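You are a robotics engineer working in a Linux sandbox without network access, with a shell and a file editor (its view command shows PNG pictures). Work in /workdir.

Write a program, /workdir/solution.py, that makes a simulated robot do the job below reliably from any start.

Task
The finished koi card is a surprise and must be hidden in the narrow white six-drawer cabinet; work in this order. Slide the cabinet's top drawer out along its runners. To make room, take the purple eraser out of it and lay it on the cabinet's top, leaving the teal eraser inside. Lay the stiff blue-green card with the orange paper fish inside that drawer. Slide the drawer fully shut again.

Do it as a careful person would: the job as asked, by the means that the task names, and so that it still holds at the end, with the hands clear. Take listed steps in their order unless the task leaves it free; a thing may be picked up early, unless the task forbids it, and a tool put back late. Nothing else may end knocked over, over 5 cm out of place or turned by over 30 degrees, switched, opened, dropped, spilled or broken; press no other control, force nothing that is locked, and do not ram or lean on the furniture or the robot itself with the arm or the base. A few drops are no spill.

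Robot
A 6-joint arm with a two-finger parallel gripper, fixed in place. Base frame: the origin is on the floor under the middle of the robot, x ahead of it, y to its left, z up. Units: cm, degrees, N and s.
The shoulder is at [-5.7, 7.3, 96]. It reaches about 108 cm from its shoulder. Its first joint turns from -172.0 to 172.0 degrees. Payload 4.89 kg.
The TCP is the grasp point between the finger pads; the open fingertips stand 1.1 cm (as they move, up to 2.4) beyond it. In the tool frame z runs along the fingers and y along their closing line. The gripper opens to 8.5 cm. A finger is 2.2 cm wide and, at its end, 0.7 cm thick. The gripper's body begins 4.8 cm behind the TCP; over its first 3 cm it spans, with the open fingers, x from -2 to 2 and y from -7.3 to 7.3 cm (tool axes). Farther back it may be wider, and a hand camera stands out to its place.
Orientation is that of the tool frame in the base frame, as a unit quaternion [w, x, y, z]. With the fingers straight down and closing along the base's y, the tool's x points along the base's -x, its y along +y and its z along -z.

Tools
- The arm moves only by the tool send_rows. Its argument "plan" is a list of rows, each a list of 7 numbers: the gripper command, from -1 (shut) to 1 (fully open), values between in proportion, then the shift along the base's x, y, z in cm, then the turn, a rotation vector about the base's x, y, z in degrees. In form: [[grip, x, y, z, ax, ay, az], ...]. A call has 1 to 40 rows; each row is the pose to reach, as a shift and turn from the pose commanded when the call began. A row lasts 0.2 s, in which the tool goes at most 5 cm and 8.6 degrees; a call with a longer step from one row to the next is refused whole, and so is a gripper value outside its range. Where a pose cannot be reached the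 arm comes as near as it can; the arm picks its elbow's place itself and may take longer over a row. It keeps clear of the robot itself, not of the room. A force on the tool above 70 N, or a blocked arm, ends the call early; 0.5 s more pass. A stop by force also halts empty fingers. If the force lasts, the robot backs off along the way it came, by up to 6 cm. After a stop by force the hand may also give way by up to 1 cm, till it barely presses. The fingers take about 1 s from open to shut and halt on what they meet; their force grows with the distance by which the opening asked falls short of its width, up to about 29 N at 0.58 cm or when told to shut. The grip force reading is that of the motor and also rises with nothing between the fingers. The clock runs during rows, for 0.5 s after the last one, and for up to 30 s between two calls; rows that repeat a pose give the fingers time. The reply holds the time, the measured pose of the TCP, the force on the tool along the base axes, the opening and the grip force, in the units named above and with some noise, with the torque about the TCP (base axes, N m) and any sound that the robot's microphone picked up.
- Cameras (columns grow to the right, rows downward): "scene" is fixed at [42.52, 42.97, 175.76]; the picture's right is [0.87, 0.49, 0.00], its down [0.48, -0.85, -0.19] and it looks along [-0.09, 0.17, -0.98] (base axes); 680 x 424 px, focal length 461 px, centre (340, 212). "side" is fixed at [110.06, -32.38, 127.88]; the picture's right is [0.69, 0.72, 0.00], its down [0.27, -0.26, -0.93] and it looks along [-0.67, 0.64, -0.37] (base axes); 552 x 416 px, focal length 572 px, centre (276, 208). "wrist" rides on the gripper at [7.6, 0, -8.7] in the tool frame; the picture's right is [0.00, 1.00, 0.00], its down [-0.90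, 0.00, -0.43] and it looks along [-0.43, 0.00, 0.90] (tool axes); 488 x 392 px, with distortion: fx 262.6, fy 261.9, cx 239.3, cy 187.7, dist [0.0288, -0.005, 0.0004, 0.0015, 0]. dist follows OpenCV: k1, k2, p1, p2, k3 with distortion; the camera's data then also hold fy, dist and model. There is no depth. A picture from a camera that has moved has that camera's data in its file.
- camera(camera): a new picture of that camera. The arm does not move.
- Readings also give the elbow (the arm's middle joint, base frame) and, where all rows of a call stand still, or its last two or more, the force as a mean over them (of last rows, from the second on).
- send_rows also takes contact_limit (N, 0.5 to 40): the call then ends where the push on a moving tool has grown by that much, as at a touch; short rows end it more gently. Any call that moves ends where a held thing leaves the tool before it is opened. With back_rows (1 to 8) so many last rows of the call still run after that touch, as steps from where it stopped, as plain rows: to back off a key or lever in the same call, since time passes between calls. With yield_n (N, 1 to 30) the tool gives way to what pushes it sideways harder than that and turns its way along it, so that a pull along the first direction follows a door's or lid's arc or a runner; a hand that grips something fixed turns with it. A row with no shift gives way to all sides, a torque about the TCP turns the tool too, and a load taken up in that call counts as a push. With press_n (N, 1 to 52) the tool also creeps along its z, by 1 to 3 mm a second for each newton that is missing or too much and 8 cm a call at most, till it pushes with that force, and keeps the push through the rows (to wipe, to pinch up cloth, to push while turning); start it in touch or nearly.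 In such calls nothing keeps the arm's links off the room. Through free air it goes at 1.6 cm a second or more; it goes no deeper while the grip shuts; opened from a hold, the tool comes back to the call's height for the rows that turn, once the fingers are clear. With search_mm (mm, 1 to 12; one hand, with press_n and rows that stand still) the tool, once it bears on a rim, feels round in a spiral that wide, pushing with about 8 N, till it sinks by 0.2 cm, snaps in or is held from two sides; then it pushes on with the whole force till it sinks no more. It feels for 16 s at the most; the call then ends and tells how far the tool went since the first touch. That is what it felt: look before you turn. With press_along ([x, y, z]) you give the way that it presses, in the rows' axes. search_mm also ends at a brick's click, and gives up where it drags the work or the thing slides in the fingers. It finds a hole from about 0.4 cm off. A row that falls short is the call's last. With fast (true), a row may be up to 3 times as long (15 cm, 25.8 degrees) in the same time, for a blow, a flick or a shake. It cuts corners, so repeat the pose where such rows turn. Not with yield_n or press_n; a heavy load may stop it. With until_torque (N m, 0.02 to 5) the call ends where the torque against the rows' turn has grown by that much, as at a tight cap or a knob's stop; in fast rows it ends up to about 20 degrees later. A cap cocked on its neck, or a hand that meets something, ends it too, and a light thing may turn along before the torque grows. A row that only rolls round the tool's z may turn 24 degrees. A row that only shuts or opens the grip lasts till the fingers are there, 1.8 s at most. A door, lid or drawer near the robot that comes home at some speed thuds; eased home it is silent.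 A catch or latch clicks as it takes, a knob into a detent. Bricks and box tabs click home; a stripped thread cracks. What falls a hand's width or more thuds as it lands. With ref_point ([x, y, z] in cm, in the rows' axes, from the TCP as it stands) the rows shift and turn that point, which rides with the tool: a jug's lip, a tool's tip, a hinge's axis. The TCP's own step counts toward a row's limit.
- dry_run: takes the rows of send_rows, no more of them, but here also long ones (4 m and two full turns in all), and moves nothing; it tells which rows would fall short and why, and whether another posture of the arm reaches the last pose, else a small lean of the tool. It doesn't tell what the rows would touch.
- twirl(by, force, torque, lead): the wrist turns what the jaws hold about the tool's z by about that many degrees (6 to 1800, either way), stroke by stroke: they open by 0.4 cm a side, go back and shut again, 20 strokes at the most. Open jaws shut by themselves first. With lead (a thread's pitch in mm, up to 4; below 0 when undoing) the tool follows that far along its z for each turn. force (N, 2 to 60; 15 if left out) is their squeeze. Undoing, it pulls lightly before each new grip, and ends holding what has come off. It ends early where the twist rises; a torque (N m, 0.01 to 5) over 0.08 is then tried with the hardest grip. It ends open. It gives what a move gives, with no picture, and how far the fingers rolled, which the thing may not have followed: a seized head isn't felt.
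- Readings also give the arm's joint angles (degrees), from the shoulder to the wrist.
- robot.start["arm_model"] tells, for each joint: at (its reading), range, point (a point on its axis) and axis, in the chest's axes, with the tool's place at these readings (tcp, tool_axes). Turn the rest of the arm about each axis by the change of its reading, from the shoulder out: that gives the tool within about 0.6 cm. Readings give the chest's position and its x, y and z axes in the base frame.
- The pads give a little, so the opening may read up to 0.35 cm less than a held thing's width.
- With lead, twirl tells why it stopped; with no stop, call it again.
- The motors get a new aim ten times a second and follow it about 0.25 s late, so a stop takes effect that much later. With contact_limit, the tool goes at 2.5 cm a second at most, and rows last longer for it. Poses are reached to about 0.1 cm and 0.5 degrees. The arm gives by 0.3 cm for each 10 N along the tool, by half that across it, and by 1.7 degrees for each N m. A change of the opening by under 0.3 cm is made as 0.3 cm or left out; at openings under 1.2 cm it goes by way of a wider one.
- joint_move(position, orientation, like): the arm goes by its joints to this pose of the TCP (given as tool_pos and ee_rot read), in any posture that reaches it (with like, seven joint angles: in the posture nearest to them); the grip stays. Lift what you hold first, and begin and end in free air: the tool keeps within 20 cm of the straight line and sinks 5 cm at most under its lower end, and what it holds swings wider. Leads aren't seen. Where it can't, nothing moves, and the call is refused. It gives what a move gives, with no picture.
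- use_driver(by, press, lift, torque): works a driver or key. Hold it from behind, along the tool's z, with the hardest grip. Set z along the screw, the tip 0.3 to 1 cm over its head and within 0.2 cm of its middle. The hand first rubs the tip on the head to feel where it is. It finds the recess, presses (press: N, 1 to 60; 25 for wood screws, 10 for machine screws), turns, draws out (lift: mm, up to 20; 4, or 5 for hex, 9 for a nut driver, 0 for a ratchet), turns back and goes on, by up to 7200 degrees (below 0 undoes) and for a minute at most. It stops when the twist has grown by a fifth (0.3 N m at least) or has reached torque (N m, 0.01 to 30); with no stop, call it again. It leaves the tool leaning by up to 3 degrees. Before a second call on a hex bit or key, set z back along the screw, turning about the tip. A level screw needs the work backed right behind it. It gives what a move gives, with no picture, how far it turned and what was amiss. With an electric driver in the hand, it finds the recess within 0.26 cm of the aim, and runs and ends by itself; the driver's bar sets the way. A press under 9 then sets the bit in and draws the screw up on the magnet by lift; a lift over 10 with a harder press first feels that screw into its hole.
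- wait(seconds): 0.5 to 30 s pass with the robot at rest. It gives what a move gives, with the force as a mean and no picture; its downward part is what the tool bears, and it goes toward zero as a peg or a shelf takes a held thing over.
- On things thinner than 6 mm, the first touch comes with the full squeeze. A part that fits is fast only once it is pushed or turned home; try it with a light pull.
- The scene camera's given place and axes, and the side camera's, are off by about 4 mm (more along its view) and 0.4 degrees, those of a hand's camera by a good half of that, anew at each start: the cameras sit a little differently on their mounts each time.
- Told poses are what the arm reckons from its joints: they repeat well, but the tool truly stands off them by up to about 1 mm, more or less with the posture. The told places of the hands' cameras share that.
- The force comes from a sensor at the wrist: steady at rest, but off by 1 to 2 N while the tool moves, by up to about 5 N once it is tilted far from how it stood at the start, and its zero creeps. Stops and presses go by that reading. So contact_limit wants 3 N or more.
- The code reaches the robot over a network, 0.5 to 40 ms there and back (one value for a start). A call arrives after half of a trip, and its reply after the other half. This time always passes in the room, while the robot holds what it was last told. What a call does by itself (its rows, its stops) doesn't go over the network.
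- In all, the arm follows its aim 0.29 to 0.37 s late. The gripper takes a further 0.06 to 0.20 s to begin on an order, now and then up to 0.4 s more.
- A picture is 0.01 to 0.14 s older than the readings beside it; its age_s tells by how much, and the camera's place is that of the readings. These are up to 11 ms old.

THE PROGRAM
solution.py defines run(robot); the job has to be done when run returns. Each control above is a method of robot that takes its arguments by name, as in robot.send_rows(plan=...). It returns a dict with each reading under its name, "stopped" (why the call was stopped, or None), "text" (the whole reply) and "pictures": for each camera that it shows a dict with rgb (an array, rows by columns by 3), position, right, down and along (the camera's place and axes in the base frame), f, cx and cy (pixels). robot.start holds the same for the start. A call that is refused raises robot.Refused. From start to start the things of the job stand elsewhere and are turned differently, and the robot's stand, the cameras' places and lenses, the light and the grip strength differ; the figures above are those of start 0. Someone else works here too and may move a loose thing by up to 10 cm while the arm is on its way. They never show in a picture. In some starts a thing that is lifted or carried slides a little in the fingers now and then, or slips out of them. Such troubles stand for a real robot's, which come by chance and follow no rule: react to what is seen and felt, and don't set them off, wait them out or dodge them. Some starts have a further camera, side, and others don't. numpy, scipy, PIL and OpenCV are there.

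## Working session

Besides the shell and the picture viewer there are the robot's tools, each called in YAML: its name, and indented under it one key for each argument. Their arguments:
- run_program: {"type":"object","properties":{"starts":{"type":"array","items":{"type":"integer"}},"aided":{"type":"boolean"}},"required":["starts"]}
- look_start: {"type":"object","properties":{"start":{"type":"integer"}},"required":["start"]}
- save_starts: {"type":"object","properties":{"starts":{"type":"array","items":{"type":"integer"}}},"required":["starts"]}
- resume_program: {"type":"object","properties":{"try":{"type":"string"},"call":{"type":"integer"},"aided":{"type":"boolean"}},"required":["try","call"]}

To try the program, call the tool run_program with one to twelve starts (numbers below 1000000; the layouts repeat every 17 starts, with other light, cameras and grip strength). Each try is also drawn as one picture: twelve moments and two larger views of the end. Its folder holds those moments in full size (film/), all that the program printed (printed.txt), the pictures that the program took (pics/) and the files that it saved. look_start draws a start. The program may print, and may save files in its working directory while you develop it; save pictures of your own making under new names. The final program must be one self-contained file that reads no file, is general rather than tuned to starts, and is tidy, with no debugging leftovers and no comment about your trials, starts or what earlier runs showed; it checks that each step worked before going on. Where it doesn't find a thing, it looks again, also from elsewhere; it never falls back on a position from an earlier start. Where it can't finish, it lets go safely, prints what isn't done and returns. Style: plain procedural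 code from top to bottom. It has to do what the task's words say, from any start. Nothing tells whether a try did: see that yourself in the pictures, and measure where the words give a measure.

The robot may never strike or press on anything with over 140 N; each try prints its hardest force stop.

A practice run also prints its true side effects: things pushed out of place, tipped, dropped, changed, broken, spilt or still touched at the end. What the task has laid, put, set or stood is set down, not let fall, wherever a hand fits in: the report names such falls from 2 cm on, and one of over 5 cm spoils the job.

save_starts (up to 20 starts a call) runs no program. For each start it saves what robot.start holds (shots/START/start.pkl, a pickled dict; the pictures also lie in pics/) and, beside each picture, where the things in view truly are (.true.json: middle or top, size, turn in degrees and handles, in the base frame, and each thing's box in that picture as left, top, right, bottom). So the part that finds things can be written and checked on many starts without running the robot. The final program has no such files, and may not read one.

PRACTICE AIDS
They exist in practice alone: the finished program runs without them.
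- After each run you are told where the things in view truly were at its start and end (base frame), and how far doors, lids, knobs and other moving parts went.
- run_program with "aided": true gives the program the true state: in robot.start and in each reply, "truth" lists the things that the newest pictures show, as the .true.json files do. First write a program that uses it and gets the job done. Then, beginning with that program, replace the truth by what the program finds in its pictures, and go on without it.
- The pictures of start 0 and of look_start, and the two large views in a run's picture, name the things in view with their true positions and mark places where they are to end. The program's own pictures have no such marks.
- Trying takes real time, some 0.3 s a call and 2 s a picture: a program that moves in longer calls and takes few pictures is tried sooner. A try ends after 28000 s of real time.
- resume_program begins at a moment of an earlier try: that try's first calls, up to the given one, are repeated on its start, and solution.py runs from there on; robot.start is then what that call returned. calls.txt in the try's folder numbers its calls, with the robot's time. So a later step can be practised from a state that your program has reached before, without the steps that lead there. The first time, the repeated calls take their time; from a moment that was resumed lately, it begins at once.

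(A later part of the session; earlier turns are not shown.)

```bash
cd /workdir; ls; ls dev; cat dev/build.sh; cat dev/p1_head.py; cat dev/p2_vision.py
```

```text
data
dev
pics
runs
shots
solution.py
start0
base.py
build.sh
cam.py
kin.py
p1_head.py
p2_vision.py
p3_motion.py
p4_task.py
p9_debug.py
t_env.py
t_er.py
t_plan.py
t_vis.py
cd /workdir/dev; cat p1_head.py p2_vision.py p3_motion.py p4_task.py > ../solution.py; if [ "$1" = debug ]; then cat p9_debug.py >> ../solution.py; fi; python3 -m py_compile ../solution.py
"""Hide the koi card in the top drawer of the white cabinet.

Open the drawer, lay the purple eraser on the cabinet, slide the card over the front edge, pinch it,
lay it in the drawer and shut the drawer.

Units are cm, degrees and N. Once the cabinet is found, places are given in its frame: the origin is on
the floor under the middle of its front, x runs to the right, y into the cabinet and z up.
"""
import itertools

import cv2
import numpy as np
from scipy import ndimage
from scipy.spatial.transform import Rotation

X, Y, Z = np.eye(3)

# The cabinet and the things of the job.
TOP_Z, TOP_WIDTH, TOP_DEPTH = 72.0, 34.0, 45.0
RACK_Y = 28.5                                   # the tape rack stands on the top from here on
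RAIL_Z = 69.7                                   # lower edge of the rail over the drawer
HANDLE = np.array([0.0, -4.0, 64.4])
TRAVEL = 36.5
FLOOR_Z, WALL_Z, PANEL_Z = 59.9, 67.3, 69.6     # the drawer's floor, walls and front panel
INNER_X, INNER_FRONT, INNER_BACK = 13.0, 2.0, 41.2
CARD_LENGTH, CARD_WIDTH, CARD_THICK = 14.0, 10.8, 0.35
ERASER_LENGTH, ERASER_WIDTH, ERASER_THICK = 6.2, 2.2, 1.2

CLEAR_Z = 84.0                                  # from this height on the TCP travels freely
OVERHANG = 3.7                                  # how far the card is slid over the front edge
TIP_GAP = 0.9                                   # between the pinching fingertips and the cabinet

# What is known so far: the cabinet's frame, the last readings, the grip asked for, the drawer's place.
state = {}


class GiveUp(Exception):
    """A step that could not be finished."""


# ---------------------------------------------------------------- geometry

def turn(axis, degrees):
    return Rotation.from_rotvec(np.radians(degrees) * np.asarray(axis, float)).as_matrix()


def heading(degrees):
    return turn(Z, degrees) @ X


def wrap(degrees, period=360.0):
    return (degrees + period / 2) % period - period / 2


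def rotation_between(start, end):
    return np.degrees(Rotation.from_matrix(end @ start.T).as_rotvec())


def fingers_down(closing):
    """The tool's axes with the fingers straight down, closing along the given heading."""
    y = heading(closing)
    return np.column_stack([np.cross(y, -Z), y, -Z])


def reaching(direction, pitch):
    """The tool's axes pointing along a heading and down by the pitch, with one finger above the other."""
    return fingers_down(direction) @ turn(X, pitch - 90)


def to_base(point, axes):
    return state['origin'] + state['axes'] @ point, state['axes'] @ axes


def from_base(point, axes):
    return state['axes'].T @ (point - state['origin']), state['axes'].T @ axes


# ---------------------------------------------------------------- pictures

def project(picture, points):
    """Pixels of points in the cabinet's frame; points behind the camera fall outside the picture."""
    base = state['origin'] + np.asarray(points, float) @ state['axes'].T
    seen = (base - picture['position']) @ np.array([picture['right'], picture['down'], picture['along']]).T
    depth = np.maximum(seen[..., 2], 1e-3)
    x, y = np.clip(seen[..., 0] / depth, -2, 2), np.clip(seen[..., 1] / depth, -2, 2)
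    k1, k2, p1, p2, k3 = picture.get('dist', np.zeros(5))
    r = x * x + y * y
    gain = 1 + k1 * r + k2 * r ** 2 + k3 * r ** 3
    column = picture['f'] * (x * gain + 2 * p1 * x * y + p2 * (r + 2 * x * x)) + picture['cx']
    row = picture.get('fy', picture['f']) * (y * gain + p1 * (r + 2 * y * y) + 2 * p2 * x * y) + picture['cy']
    return np.stack([column, row], -1)


def camera_place(picture):
    return from_base(np.asarray(picture['position'], float), np.eye(3))[0]


def plan_view(picture, z, xs, ys, step):
    """The picture laid onto the level plane at height z: its colours, where they are valid, and their places."""
    x, y = np.meshgrid(np.arange(xs[0], xs[1], step), np.arange(ys[0], ys[1], step))
    pixels = project(picture, np.dstack([x, y, np.full_like(x, z)])).astype(np.float32)
    rgb = cv2.GaussianBlur(np.asarray(picture['rgb'], np.float32), (0, 0), 0.6)
    height, width = rgb.shape[:2]
    valid = ((pixels > 0.5) & (pixels < [width - 1.5, height - 1.5])).all(-1)
    rgb = cv2.remap(rgb, pixels[..., 0], pixels[..., 1], cv2.INTER_LINEAR, borderMode=cv2.BORDER_REPLICATE)
    return {'rgb': rgb + 4.0, 'valid': valid, 'x': x, 'y': y, 'step': step}


def sample(view, image, points):
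    places = [(points[..., 1] - view['y'][0, 0]) / view['step'], (points[..., 0] - view['x'][0, 0]) / view['step']]
    return ndimage.map_coordinates(image.astype(np.float32), places, order=1, mode='nearest')


def brightness(view):
    return np.log(view['rgb'].mean(-1))


def balanced(view, region):
    """Red, green and blue as shares of the white that fills most of the region."""
    colours = view['rgb'][region & view['valid']]
    if len(colours) < 50:
        return np.zeros((3,) + region.shape, np.float32) + 1e-3
    level = colours.min(1)
    white = np.median(colours[level >= np.percentile(level, 60)], 0)
    return np.moveaxis(view['rgb'] / white, -1, 0)


def rectangle_candidates(view, image, size, contrast):
    """For each turn, the best place of a rectangle whose inside is higher than its outside: (score, x, y, yaw)."""
    step = view['step']
    dy, dx = np.gradient(cv2.GaussianBlur(image.astype(np.float32), (0, 0), 1.0))
    inside = ndimage.binary_erosion(view['valid'], iterations=3)
    slope = (np.dstack([dx, dy]) * inside[..., None] * 2.8 / contrast).astype(np.float32)
    rows, columns = image.shape
    side = int(np.hypot(rows, columns))
    length, width = (int(round(s / step / 2)) for s in size)
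    found = []
    for yaw in np.arange(0, 180, 2.0):
        axes = turn(Z, yaw)[:2, :2]
        shift = np.array([columns, rows]) / 2 - axes @ [side / 2, side / 2]
        turned = cv2.warpAffine(slope, np.column_stack([axes, shift]), (side, side),
                                flags=cv2.INTER_LINEAR | cv2.WARP_INVERSE_MAP)
        along, across = np.moveaxis(turned @ axes.astype(np.float32), -1, 0)
        score = np.zeros((side, side), np.float32)
        for sign in (1, -1):
            ends = np.clip(sign * along - np.abs(across), 0, 1)
            flanks = np.clip(sign * across - np.abs(along), 0, 1)
            score += np.roll(cv2.blur(ends, (1, 2 * width + 1)), sign * length, 1) / 4
            score += np.roll(cv2.blur(flanks, (2 * length + 1, 1)), sign * width, 0) / 4
        row, column = np.unravel_index(score.argmax(), score.shape)
        place = (axes @ [column, row] + shift) * step + [view['x'][0, 0], view['y'][0, 0]]
        found.append((float(score.max()), place[0], place[1], yaw))
    return sorted(found, reverse=True)


def fit_rectangle(view, image, middle, yaw, size, contrast, reach):
    """Draw a rectangle onto the edges near it. Gives its middle, its yaw and the share seen of each side."""
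    middle = np.array(middle, float)
    spread = np.linspace(-0.94, 0.94, 40)
    for span in np.geomspace(reach, 3 * view['step'], 4):
        offsets = np.arange(-span, span + 1e-6, view['step'] / 3)
        equations, misses, edges = [], [], []
        for side in range(4):
            normal, tangent = heading(yaw + 90 * side)[:2], heading(yaw + 90 * side + 90)[:2]
            along = spread * size[1 - side % 2] / 2
            points = middle + normal * size[side % 2] / 2 + along[:, None] * tangent
            probes = points[:, None] + offsets[:, None] * normal
            gap = 1.5 * view['step'] * normal
            drop = sample(view, image, probes - gap) - sample(view, image, probes + gap)
            drop *= sample(view, view['valid'], probes + gap) * sample(view, view['valid'], probes - gap) > 0.99
            misses.append(offsets[drop.argmax(1)])
            edges.append(drop.max(1) > contrast / 2)
            equations.append(np.column_stack([np.tile(normal, (len(along), 1)), -along, np.ones_like(along)]))
        equations, misses, edges = np.vstack(equations), np.concatenate(misses), np.concatenate(edges)
        change = np.zeros(4)
        for scale in np.geomspace(span, 1.5 * view['step'], 8):
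            weights = edges / (1 + ((misses - equations @ change) / scale) ** 2) ** 2
            change = np.linalg.solve(equations.T @ (weights[:, None] * equations) + np.diag([0.1, 0.1, 1, 3]),
                                     equations.T @ (weights * misses))
        middle, yaw = middle + change[:2], yaw + np.degrees(change[2])
    agree = edges & (np.abs(misses - equations @ change) < 2.5 * view['step'])
    return middle, yaw, agree.reshape(4, -1).mean(1)


def cabinet_guesses(picture):
    """Where the cabinet may stand, the likeliest first, as (origin, yaw) in the frame now in use."""
    view = plan_view(picture, TOP_Z, (-130, 140), (-135, 135), 2.0)
    if view['valid'].sum() < 200:
        return []
    xs, ys = view['x'][view['valid']], view['y'][view['valid']]
    view = plan_view(picture, TOP_Z, (xs.min() - 10, xs.max() + 10), (ys.min() - 10, ys.max() + 10), 0.5)
    guesses = []
    for score, x, y, yaw in rectangle_candidates(view, brightness(view), (TOP_WIDTH, TOP_DEPTH), 0.15):
        middle = np.array([x, y, 0.0])
        if heading(yaw + 90) @ middle < 0:
            yaw += 180
        origin = middle - heading(yaw + 90) * TOP_DEPTH / 2
        new = all(np.linalg.norm(origin - o) > 5 or abs(wrap(yaw - a)) > 15 for o, a in guesses)
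        if score > 0.25 and new and 45 < np.linalg.norm(origin) < 100:
            guesses.append((origin, yaw))
    return guesses[:3]


def whiteness(view, region):
    """High on white paint, low on whatever is darker or coloured; thin seams are wiped out."""
    level = ndimage.grey_closing(balanced(view, region).min(0), size=int(0.8 / view['step']) | 1)
    return np.clip(level, 0.62, 0.95)


def refine_cabinet(picture):
    """Set the cabinet's frame by the edges of its top. False if the front and both sides aren't there."""
    view, on_top = top_view(picture, 0.0)
    middle, yaw, seen = fit_rectangle(view, whiteness(view, on_top), (0, TOP_DEPTH / 2), 0.0,
                                      (TOP_WIDTH, TOP_DEPTH), 0.08, 3.5)
    if seen[3] < 0.45 or min(seen[0], seen[2]) < 0.15:
        return False
    front = np.append(middle, 0) - heading(yaw + 90) * TOP_DEPTH / 2
    state['origin'], state['axes'] = to_base(front, turn(Z, yaw))
    return True


def blobs(view, mask):
    """The patches of a mask, the largest first: area, middle, yaw of the long side, length and width."""
    labels, count = ndimage.label(mask & view['valid'])
    found = []
    for index, window in enumerate(ndimage.find_objects(labels), 1):
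        part = labels[window] == index
        area = part.sum() * view['step'] ** 2
        if area > 0.8:
            points = np.column_stack([view['x'][window][part], view['y'][window][part]]).astype(np.float32)
            middle, (length, width), yaw = cv2.minAreaRect(points)
            if width > length:
                length, width, yaw = width, length, yaw + 90
            found.append({'area': area, 'middle': np.array(middle), 'yaw': yaw, 'length': length, 'width': width})
    return sorted(found, key=lambda blob: -blob['area'])


def top_view(picture, height):
    view = dict(plan_view(picture, TOP_Z + height, (-26, 26), (-10, RACK_Y + 2), 0.12), floor=TOP_Z)
    on_top = (np.abs(view['x']) < TOP_WIDTH / 2) & (view['y'] > 0) & (view['y'] < RACK_Y)
    return view, on_top


def drawer_view(picture, height):
    """A plan view inside the drawer, valid only where the line of sight passes under the cabinet's rail."""
    front, back = INNER_FRONT - state['drawer'], INNER_BACK - state['drawer']
    view = plan_view(picture, FLOOR_Z + height, (-INNER_X - 4, INNER_X + 4), (front - 4, back + 4), 0.1)
    view['floor'], eye = FLOOR_Z, camera_place(picture)
    for z in (RAIL_Z, TOP_Z):
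        share = (z - FLOOR_Z - height) / (eye[2] - FLOOR_Z - height)
        view['valid'] &= view['y'] + share * (eye[1] - view['y']) < 0
    return view, (np.abs(view['x']) < INNER_X) & (view['y'] > front) & (view['y'] < back)


def find_card(view, region):
    """The card lying level in the view: its middle, and the yaw of its long axis, pointing to the fish."""
    red, green, blue = balanced(view, region)
    cool = np.maximum(green, blue)
    tint = np.clip((cool - red) / (cool + 0.1), 0, 0.3) * (green > red)
    patches = [b for b in blobs(view, tint > 0.14) if b['area'] > 40]
    if not patches:
        return None
    size = (CARD_LENGTH, CARD_WIDTH)
    starts = [(patches[0]['middle'], patches[0]['yaw'] + extra) for extra in (0, 90)]
    middle, yaw, seen = max((fit_rectangle(view, tint, *start, size, 0.15, 2.0) for start in starts),
                            key=lambda fit: fit[2].sum())
    if seen.sum() < 2.6:
        coarse = dict({key: view[key][::3, ::3] for key in ('valid', 'x', 'y')}, step=3 * view['step'])
        _, x, y, yaw = rectangle_candidates(coarse, tint[::3, ::3], size, 0.15)[0]
        middle, yaw, seen = fit_rectangle(view, tint, (x, y), yaw, size, 0.15, 1.0)
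    if seen.sum() < 2.0 or max(seen[0], seen[2]) < 0.4 or max(seen[1], seen[3]) < 0.4:
        return None
    offsets = np.dstack([view['x'], view['y']]) - middle
    along, across = offsets @ heading(yaw)[:2], offsets @ heading(yaw + 90)[:2]
    fish = (np.abs(along) < 6.5) & (np.abs(across) < 2.5) & (red > 1.25 * green) & (red > 1.4 * blue) & view['valid']
    if fish.sum() * view['step'] ** 2 < 0.4:
        return None
    return {'middle': middle, 'yaw': wrap(yaw + (180 if along[fish].mean() < 0 else 0)), 'fish': abs(along[fish].mean())}


def find_eraser(view, region, colour):
    """An eraser, found by its sleeve: its middle and the yaw from the sleeve to the bare rubber."""
    red, green, blue = balanced(view, region)
    if colour == 'purple':
        mask = (blue > 1.3 * green) & (red > 1.08 * green) & (blue > 0.95 * red) & (blue > 0.1)
    else:
        mask = (green > 1.35 * red) & (blue > 1.25 * red) & (blue < 1.3 * green) & (green > 0.06)
    mask = ndimage.binary_closing(ndimage.binary_opening(mask, iterations=1), iterations=4)
    for sleeve in blobs(view, mask):
        if 2.0 < sleeve['area'] < 17 and 2.6 < sleeve['length'] < 5.8 and sample(view, region, sleeve['middle'][None])[0]:
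            break
    else:
        return None
    light = brightness(view)
    along, across = np.meshgrid(np.linspace(2.4, 3.7, 8), np.linspace(-0.6, 0.6, 5))
    signs = []
    for yaw in (sleeve['yaw'], sleeve['yaw'] + 180):
        def level(forward, aside):
            points = sleeve['middle'] + forward[..., None] * heading(yaw)[:2] + aside[..., None] * heading(yaw + 90)[:2]
            return sample(view, light, points)
        rim = np.linspace(1.1, 1.9, 5)[:, None] + 0 * along
        signs.append((level(along, across).mean() - (level(along, rim).min(0) + level(along, -rim).min(0)).mean() / 2, yaw))
    yaw = max(signs)[1]
    return {'middle': sleeve['middle'] + 0.95 * heading(yaw)[:2], 'yaw': wrap(yaw), 'z': view['floor']}


def drawer_seen_out(picture):
    """How far the drawer stands out, by the bright upper edge of its front panel; None if that isn't seen."""
    view = plan_view(picture, PANEL_Z, (-13.5, 13.5), (-TRAVEL - 5, 8), 0.1)
    flanks = np.abs(view['x'][0]) > 7
    rows = view['valid'][:, flanks].all(1)
    if rows.sum() < 50:
        return None
    ys, profile = view['y'][rows, 0], np.median(view['rgb'].min(-1)[rows][:, flanks], 1)
    bright = np.flatnonzero(profile > 0.88 * profile.max())
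    if bright[0] < 8:
        return None
    first = max(1, bright[0] - 15)
    return -ys[first + np.gradient(profile)[first:bright[0] + 2].argmax()]
```

```bash
cd /workdir; cat dev/p3_motion.py; cat dev/p9_debug.py
```

```text
# ---------------------------------------------------------------- the hand, the arm and the room

def fingertip(opening):
    """How far the fingertips stand beyond the TCP."""
    return np.sqrt(5.75 ** 2 - (opening / 2 - 0.55) ** 2) - 3.3


def rod(start, end, radius=0.0):
    """A row of spheres (x, y, z, radius) between two points."""
    count = int(np.linalg.norm(np.subtract(end, start)) / max(0.7, radius / 2)) + 2
    return np.column_stack([np.linspace(start, end, count), np.full(count, radius)])


def hand_shape(opening):
    """The hand as spheres in the tool's frame."""
    tip, half = fingertip(opening), opening / 2
    swing = 0.8 * (1 - opening / 8.5)
    knuckle_y, knuckle_z = 3.06 + 3.17 * np.cos(swing - 0.12), -8.5 + 3.17 * np.sin(swing - 0.12)
    parts = [rod((0, 0, -12), (0, 0, -26), 4.0), rod((8.2, 0, -9.9), (8.4, 0, -9.9), 2.2),
             rod((4, 0, -12.3), (7, 0, -11), 1.0)]
    for x, y in itertools.product((1, -1), repeat=2):
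        parts += [rod((1.1 * x, half * y, tip), (1.1 * x, (half + 0.7) * y, tip)),
                  rod((1.2 * x, (half + 1.45) * y, tip - 0.7), (1.4 * x, (half + 1.45) * y, tip - 4.0)),
                  rod((0.8 * x, (half + 2.5) * y, tip - 5.0), (1.2 * x, knuckle_y * y, knuckle_z), 0.7),
                  rod((2.0 * x, (half + 1.0) * y, tip - 4.5), (2.0 * x, 1.5 * y, -8.0)),
                  rod((3.8 * x, 0, -9.8), (2.7 * x, 2.7 * y, -9.8)), rod((2.7 * x, 2.7 * y, -9.8), (0, 4.4 * y, -9.5)),
                  rod((-4.6 + 0.7 * x, 1.9 * y, -8.0), (-4.6 + 0.7 * x, 1.9 * y, -12.3))]
    return np.vstack(parts)


def placed(shape, point, axes):
    return np.column_stack([point + shape[:, :3] @ axes.T, shape[:, 3]])


def box(xs, ys, zs):
    """An upright box as its middle, its half sizes and its yaw."""
    ends = np.array([xs, ys, zs], float)
    return np.concatenate([ends.mean(1), np.abs(ends[:, 1] - ends[:, 0]) / 2, [0.0]])


def thing_box(thing, z, length, width, height):
    return np.array([*thing['middle'], z + height / 2, length / 2, width / 2, height / 2, thing['yaw']])


def eraser_box(eraser):
    return thing_box(eraser, eraser['z'], ERASER_LENGTH, ERASER_WIDTH, ERASER_THICK)


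def card_box(card):
    return thing_box(card, TOP_Z, CARD_LENGTH, CARD_WIDTH, CARD_THICK)


def furniture():
    """What the hand and the arm keep clear of, without the surfaces that they work on."""
    out, half = state['drawer'], TOP_WIDTH / 2
    boxes = [box((-half, half), (0, 0.6), (RAIL_Z, TOP_Z - 0.9)),
             box((10.5, 14.5), (-1.5, 0), (RAIL_Z - 0.3, TOP_Z - 0.3)),               # the lock
             box((-half, half), (RACK_Y, TOP_DEPTH), (TOP_Z, TOP_Z + 6)),
             box((-14.8, 14.8), (-out, INNER_FRONT - out), (58, PANEL_Z)),
             box((-INNER_X, INNER_X), (INNER_BACK - out, TOP_DEPTH), (58, WALL_Z)),
             box((22.5, 100), (-80, TOP_DEPTH), (0, 78)), box((31, 100), (-30, TOP_DEPTH), (78, 100))]  # the desk
    for side in (1, -1):
        boxes += [box((side * INNER_X, side * (INNER_X + 0.7)), (-out, INNER_BACK - out), (58, WALL_Z)),
                  box((side * 14.7, side * half), (0, TOP_DEPTH), (0, TOP_Z - 0.9))]
    return boxes


def cabinet_top():
    return box((-TOP_WIDTH / 2, TOP_WIDTH / 2), (0, TOP_DEPTH), (RAIL_Z, TOP_Z))


def gaps(spheres, boxes):
    """The gap between each sphere and the nearest box."""
    boxes = np.array(boxes)
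    cos, sin = np.cos(np.radians(boxes[:, 6])), np.sin(np.radians(boxes[:, 6]))
    x, y, z = np.moveaxis(spheres[:, None, :3] - boxes[:, :3], -1, 0)
    beyond = np.abs(np.stack([x * cos + y * sin, y * cos - x * sin, z], -1)) - boxes[:, 3:6]
    distance = np.linalg.norm(np.maximum(beyond, 0), axis=-1) + np.minimum(beyond.max(-1), 0)
    return distance.min(1) - spheres[:, 3]


def clearance(shape, poses, boxes):
    return gaps(np.vstack([placed(shape, *pose) for pose in poses]), boxes).min()


def arm_at(joints):
    """For these joint angles: the tool's pose, and each joint's point and axis, in the base frame."""
    model = state['arm']
    axes, shift, points, directions = np.eye(3), np.array(state['chest'], float), [], []
    rotations = Rotation.from_rotvec(np.radians(joints - model['at'])[:, None] * model['axis']).as_matrix()
    for point, axis, rotation in zip(model['point'], model['axis'], rotations):
        points.append(shift + axes @ point)
        directions.append(axes @ axis)
        axes = axes @ rotation
        shift = points[-1] - axes @ point
    return shift + axes @ model['tcp'], axes @ model['tool_axes'].T, np.array(points), np.array(directions)


def arm_heading(point):
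    """The heading, in the cabinet's frame, of the arm as it reaches for this point."""
    x, y, _ = point - from_base(state['arm']['point'][0] + state['chest'], np.eye(3))[0]
    return np.degrees(np.arctan2(y, x) - np.arcsin(min(1.0, 13.3 / np.hypot(x, y))))


def solve_arm(point, axes, wrist_over=False):
    """Joint angles for a pose, or None. With wrist_over, the wrist lies above a level hand instead of under it."""
    swing = wrap(arm_heading(point) + np.degrees(np.arctan2(state['axes'][1, 0], state['axes'][0, 0])))
    joints = np.array([swing, 45, 0, 95, 30, -60, 0] if wrist_over else [swing, 45, 0, 95, 150, 80, 0], float)
    point, axes = to_base(point, axes)
    twist = arm_at(joints)[1].T @ axes
    joints[6] = np.degrees(np.arctan2(twist[1, 0] - twist[0, 1], twist[0, 0] + twist[1, 1]))
    low, high = state['arm']['range'].T
    for _ in range(40):
        tcp, tool, points, directions = arm_at(joints)
        miss = np.concatenate([point - tcp, 20 * np.radians(rotation_between(tool, axes))])
        if np.linalg.norm(miss) < 0.05:
            free = joints[3] > 12 and abs(joints[6]) < high[6] - 8 and (joints[5] < -12 if wrist_over else joints[5] > 12)
            return joints if free else None
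        jacobian = np.vstack([np.cross(directions, tcp - points).T, 20 * directions.T])
        change = np.degrees(jacobian.T @ np.linalg.solve(jacobian @ jacobian.T + np.eye(6), miss))
        joints = joints + change * min(1.0, 25 / np.abs(change).max())
        joints[6] = wrap(joints[6])
        joints[:6] = np.clip(joints[:6], low[:6], high[:6])
    return None


def arm_fits(poses, wrist_over=False):
    """Whether the arm reaches these poses with its forearm and wrist clear of the furniture."""
    for pose in poses:
        joints = solve_arm(*pose, wrist_over)
        if joints is None:
            return False
        _, _, points, directions = arm_at(joints)
        elbow, forearm, wrist = (from_base(p, np.eye(3))[0] for p in points[3:6])
        inward = (wrist - forearm) / np.linalg.norm(wrist - forearm)
        link = state['axes'].T @ directions[5]
        spheres = np.vstack([rod(elbow, forearm, 4.5), rod(forearm - 2 * inward, wrist, 4.5),
                             rod(wrist - 2.5 * link, wrist + 2.5 * link, 4.2)])
        if gaps(spheres, furniture() + [cabinet_top()]).min() < 1.0:
            return False
    return True


# ---------------------------------------------------------------- moving

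def tool_pose():
    w, x, y, z = state['reading']['ee_rot']
    return from_base(np.array(state['reading']['tool_pos'], float), Rotation.from_quat([x, y, z, w]).as_matrix())


def opening_now():
    return state['reading']['gripper_width']


def lean_and_closing(point, axes):
    """A pose's lean from straight down, and its closing heading counted within the wrist's range."""
    normal = np.cross(-Z, axes[:, 2])
    lean = normal / max(np.linalg.norm(normal), 1e-9) * np.degrees(np.arccos(np.clip(-axes[2, 2], -1, 1)))
    closing = turn(lean, -1) @ axes[:, 1]
    middle = arm_heading(point) + 90
    return lean, middle + wrap(np.degrees(np.arctan2(closing[1], closing[0])) - middle)


def path_through(poses, step, degrees):
    """Poses along straight lines through the given ones, no farther apart than the step and the turn."""
    path = []
    for start, end in zip(poses, poses[1:]):
        (lean0, closing0), (lean1, closing1) = lean_and_closing(*start), lean_and_closing(*end)
        angle = np.linalg.norm(lean1 - lean0) + abs(closing1 - closing0)
        count = max(1, int(np.ceil(max(np.linalg.norm(end[0] - start[0]) / step, angle / degrees))))
        for share in np.arange(1, count + 1) / count:
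            axes = turn(lean0 + share * (lean1 - lean0), 1) @ fingers_down(closing0 + share * (closing1 - closing0))
            path.append((start[0] + share * (end[0] - start[0]), axes))
    return path


def rows_for(path):
    point, axes = tool_pose()
    grip = state['opening'] / 4.25 - 1
    return [[float(value) for value in (grip, *(state['axes'] @ (p - point)), *(state['axes'] @ rotation_between(axes, a)))]
            for p, a in path]


def move(robot, poses, opening=None, step=3.0, degrees=6.0, **options):
    """Go through the poses. True if the last one was reached and nothing ended the call."""
    if opening is not None:
        state['opening'] = opening
    path = path_through([tool_pose()] + list(poses), step, degrees)
    while path:
        start = tool_pose()[1]
        count = sum(1 for _ in itertools.takewhile(
            lambda pose: np.linalg.norm(rotation_between(start, pose[1])) < 150, path[:38]))
        part, path = path[:max(count, 1)], path[max(count, 1):]
        state['reading'] = robot.send_rows(plan=rows_for(part + part[-1:]), **options)
        if state['reading']['stopped'] or np.linalg.norm(tool_pose()[0] - part[-1][0]) > 1.0:
            return False
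    return True


def shift(robot, offset, **options):
    point, axes = tool_pose()
    return move(robot, [(point + offset, axes)], **options)


def set_grip(robot, opening, **options):
    state['opening'] = opening
    state['reading'] = robot.send_rows(plan=rows_for([tool_pose()] * 4), **options)


def in_reach(robot, poses):
    """Whether the robot itself says that it can go through these poses from where it is."""
    path = []
    for start, end in zip([tool_pose()] + poses, poses):
        path += path_through([start, end], 25.0, 60.0)
    return 'every row is in reach' in robot.dry_run(plan=rows_for(path))['text']


def way_to(point, axes):
    """Up, across above the cabinet and down to a pose."""
    here, now = tool_pose()
    level = max(here[2], point[2], CLEAR_Z)
    return [(np.append(here[:2], max(here[2], CLEAR_Z)), now), (np.append(point[:2], level), axes), (point, axes)]


def travel(robot, point, axes, opening=None):
    """A move through free air, with the wrist in its usual posture."""
    if state['wrist_over']:
        swing_wrist(robot, False)
    return move(robot, way_to(point, axes), opening)


def swing_wrist(robot, over):
    """Change the wrist's posture, high above the drawer and with an empty hand."""
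    point = np.array([0.0, -14.0, 98.0])
    here, now = tool_pose()
    move(robot, [(np.append(here[:2], max(here[2], CLEAR_Z)), now), (point, reaching(90, 30 if state['wrist_over'] else 80))])
    axes = reaching(90, 30 if over else 80)
    like = solve_arm(point, axes, over)
    if like is None:
        raise GiveUp('the wrist has no room to swing over')
    point, axes = to_base(point, axes)
    x, y, z, w = Rotation.from_matrix(axes).as_quat()
    state['reading'] = robot.joint_move(position=point.tolist(), orientation=[w, x, y, z], like=like.tolist())
    state['wrist_over'] = state['reading']['joint angles'][5] < 0
    if state['wrist_over'] != over:
        raise GiveUp('the wrist did not swing over')


def look(robot, camera='wrist'):
    return robot.camera(camera=camera)['pictures'][camera]




import pickle as _pk, sys as _sys, time as _time
_run = run
class _Log:
    def __init__(s, r): s.r = r; s.start = r.start; s.Refused = r.Refused; s.n = 0; s.f = open('log.txt', 'w')
    def __getattr__(s, name):
        def call(**kw):
            s.n += 1
            fr = _sys._getframe(1); names = []
            while fr and fr.f_code.co_name != 'run':
                names.append(fr.f_code.co_name); fr = fr.f_back
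            who = '<'.join(n for n in names if n not in ('move', 'look'))[:44]
            r = getattr(s.r, name)(**kw)
            line = f'{s.n:3d} {name[:4]} {who}'
            if 'tool_pos' in r:
                p = from_base(np.array(r['tool_pos']), np.eye(3))[0]; F = state['axes'].T @ r['force']
                line += f" t{r['time_s']:.0f} p({p[0]:.1f},{p[1]:.2f},{p[2]:.2f}) F({F[0]:.0f},{F[1]:.0f},{F[2]:.1f}) w{r['gripper_width']} g{r['finger_force']:.0f}"
                if r['stopped']: line += ' STOP ' + r['stopped'][:90]
                for k in r:
                    if 'sound' in k or 'heard' in k or 'short' in k: line += f' [{k}: {r[k]}]'
            elif name == 'dry_run': line += ' ' + r['text'][:90]
            elif name == 'camera':
                _pk.dump({'pic': r['pictures'][kw['camera']], 'state': {k: v for k, v in state.items()}, 'truth': r.get('truth')}, open(f'c{s.n}.pkl', 'wb'))
                for t in r.get('truth') or []:
                    if t['name'] in ('eraser', 'koi slider card'):
                        p = from_base(np.array(t['centre']), np.eye(3))[0]
                        line += f" {t['name'][:3]}({p[0]:.1f},{p[1]:.1f},{p[2]:.1f},{wrap(t['yaw'] - np.degrees(np.arctan2(state['axes'][1, 0], state['axes'][0, 0]))):.0f},t{t['tilt']})"
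            s.f.write(line + '\n'); s.f.flush()
            return r
        return call
def run(robot):
    _run(_Log(robot))
```

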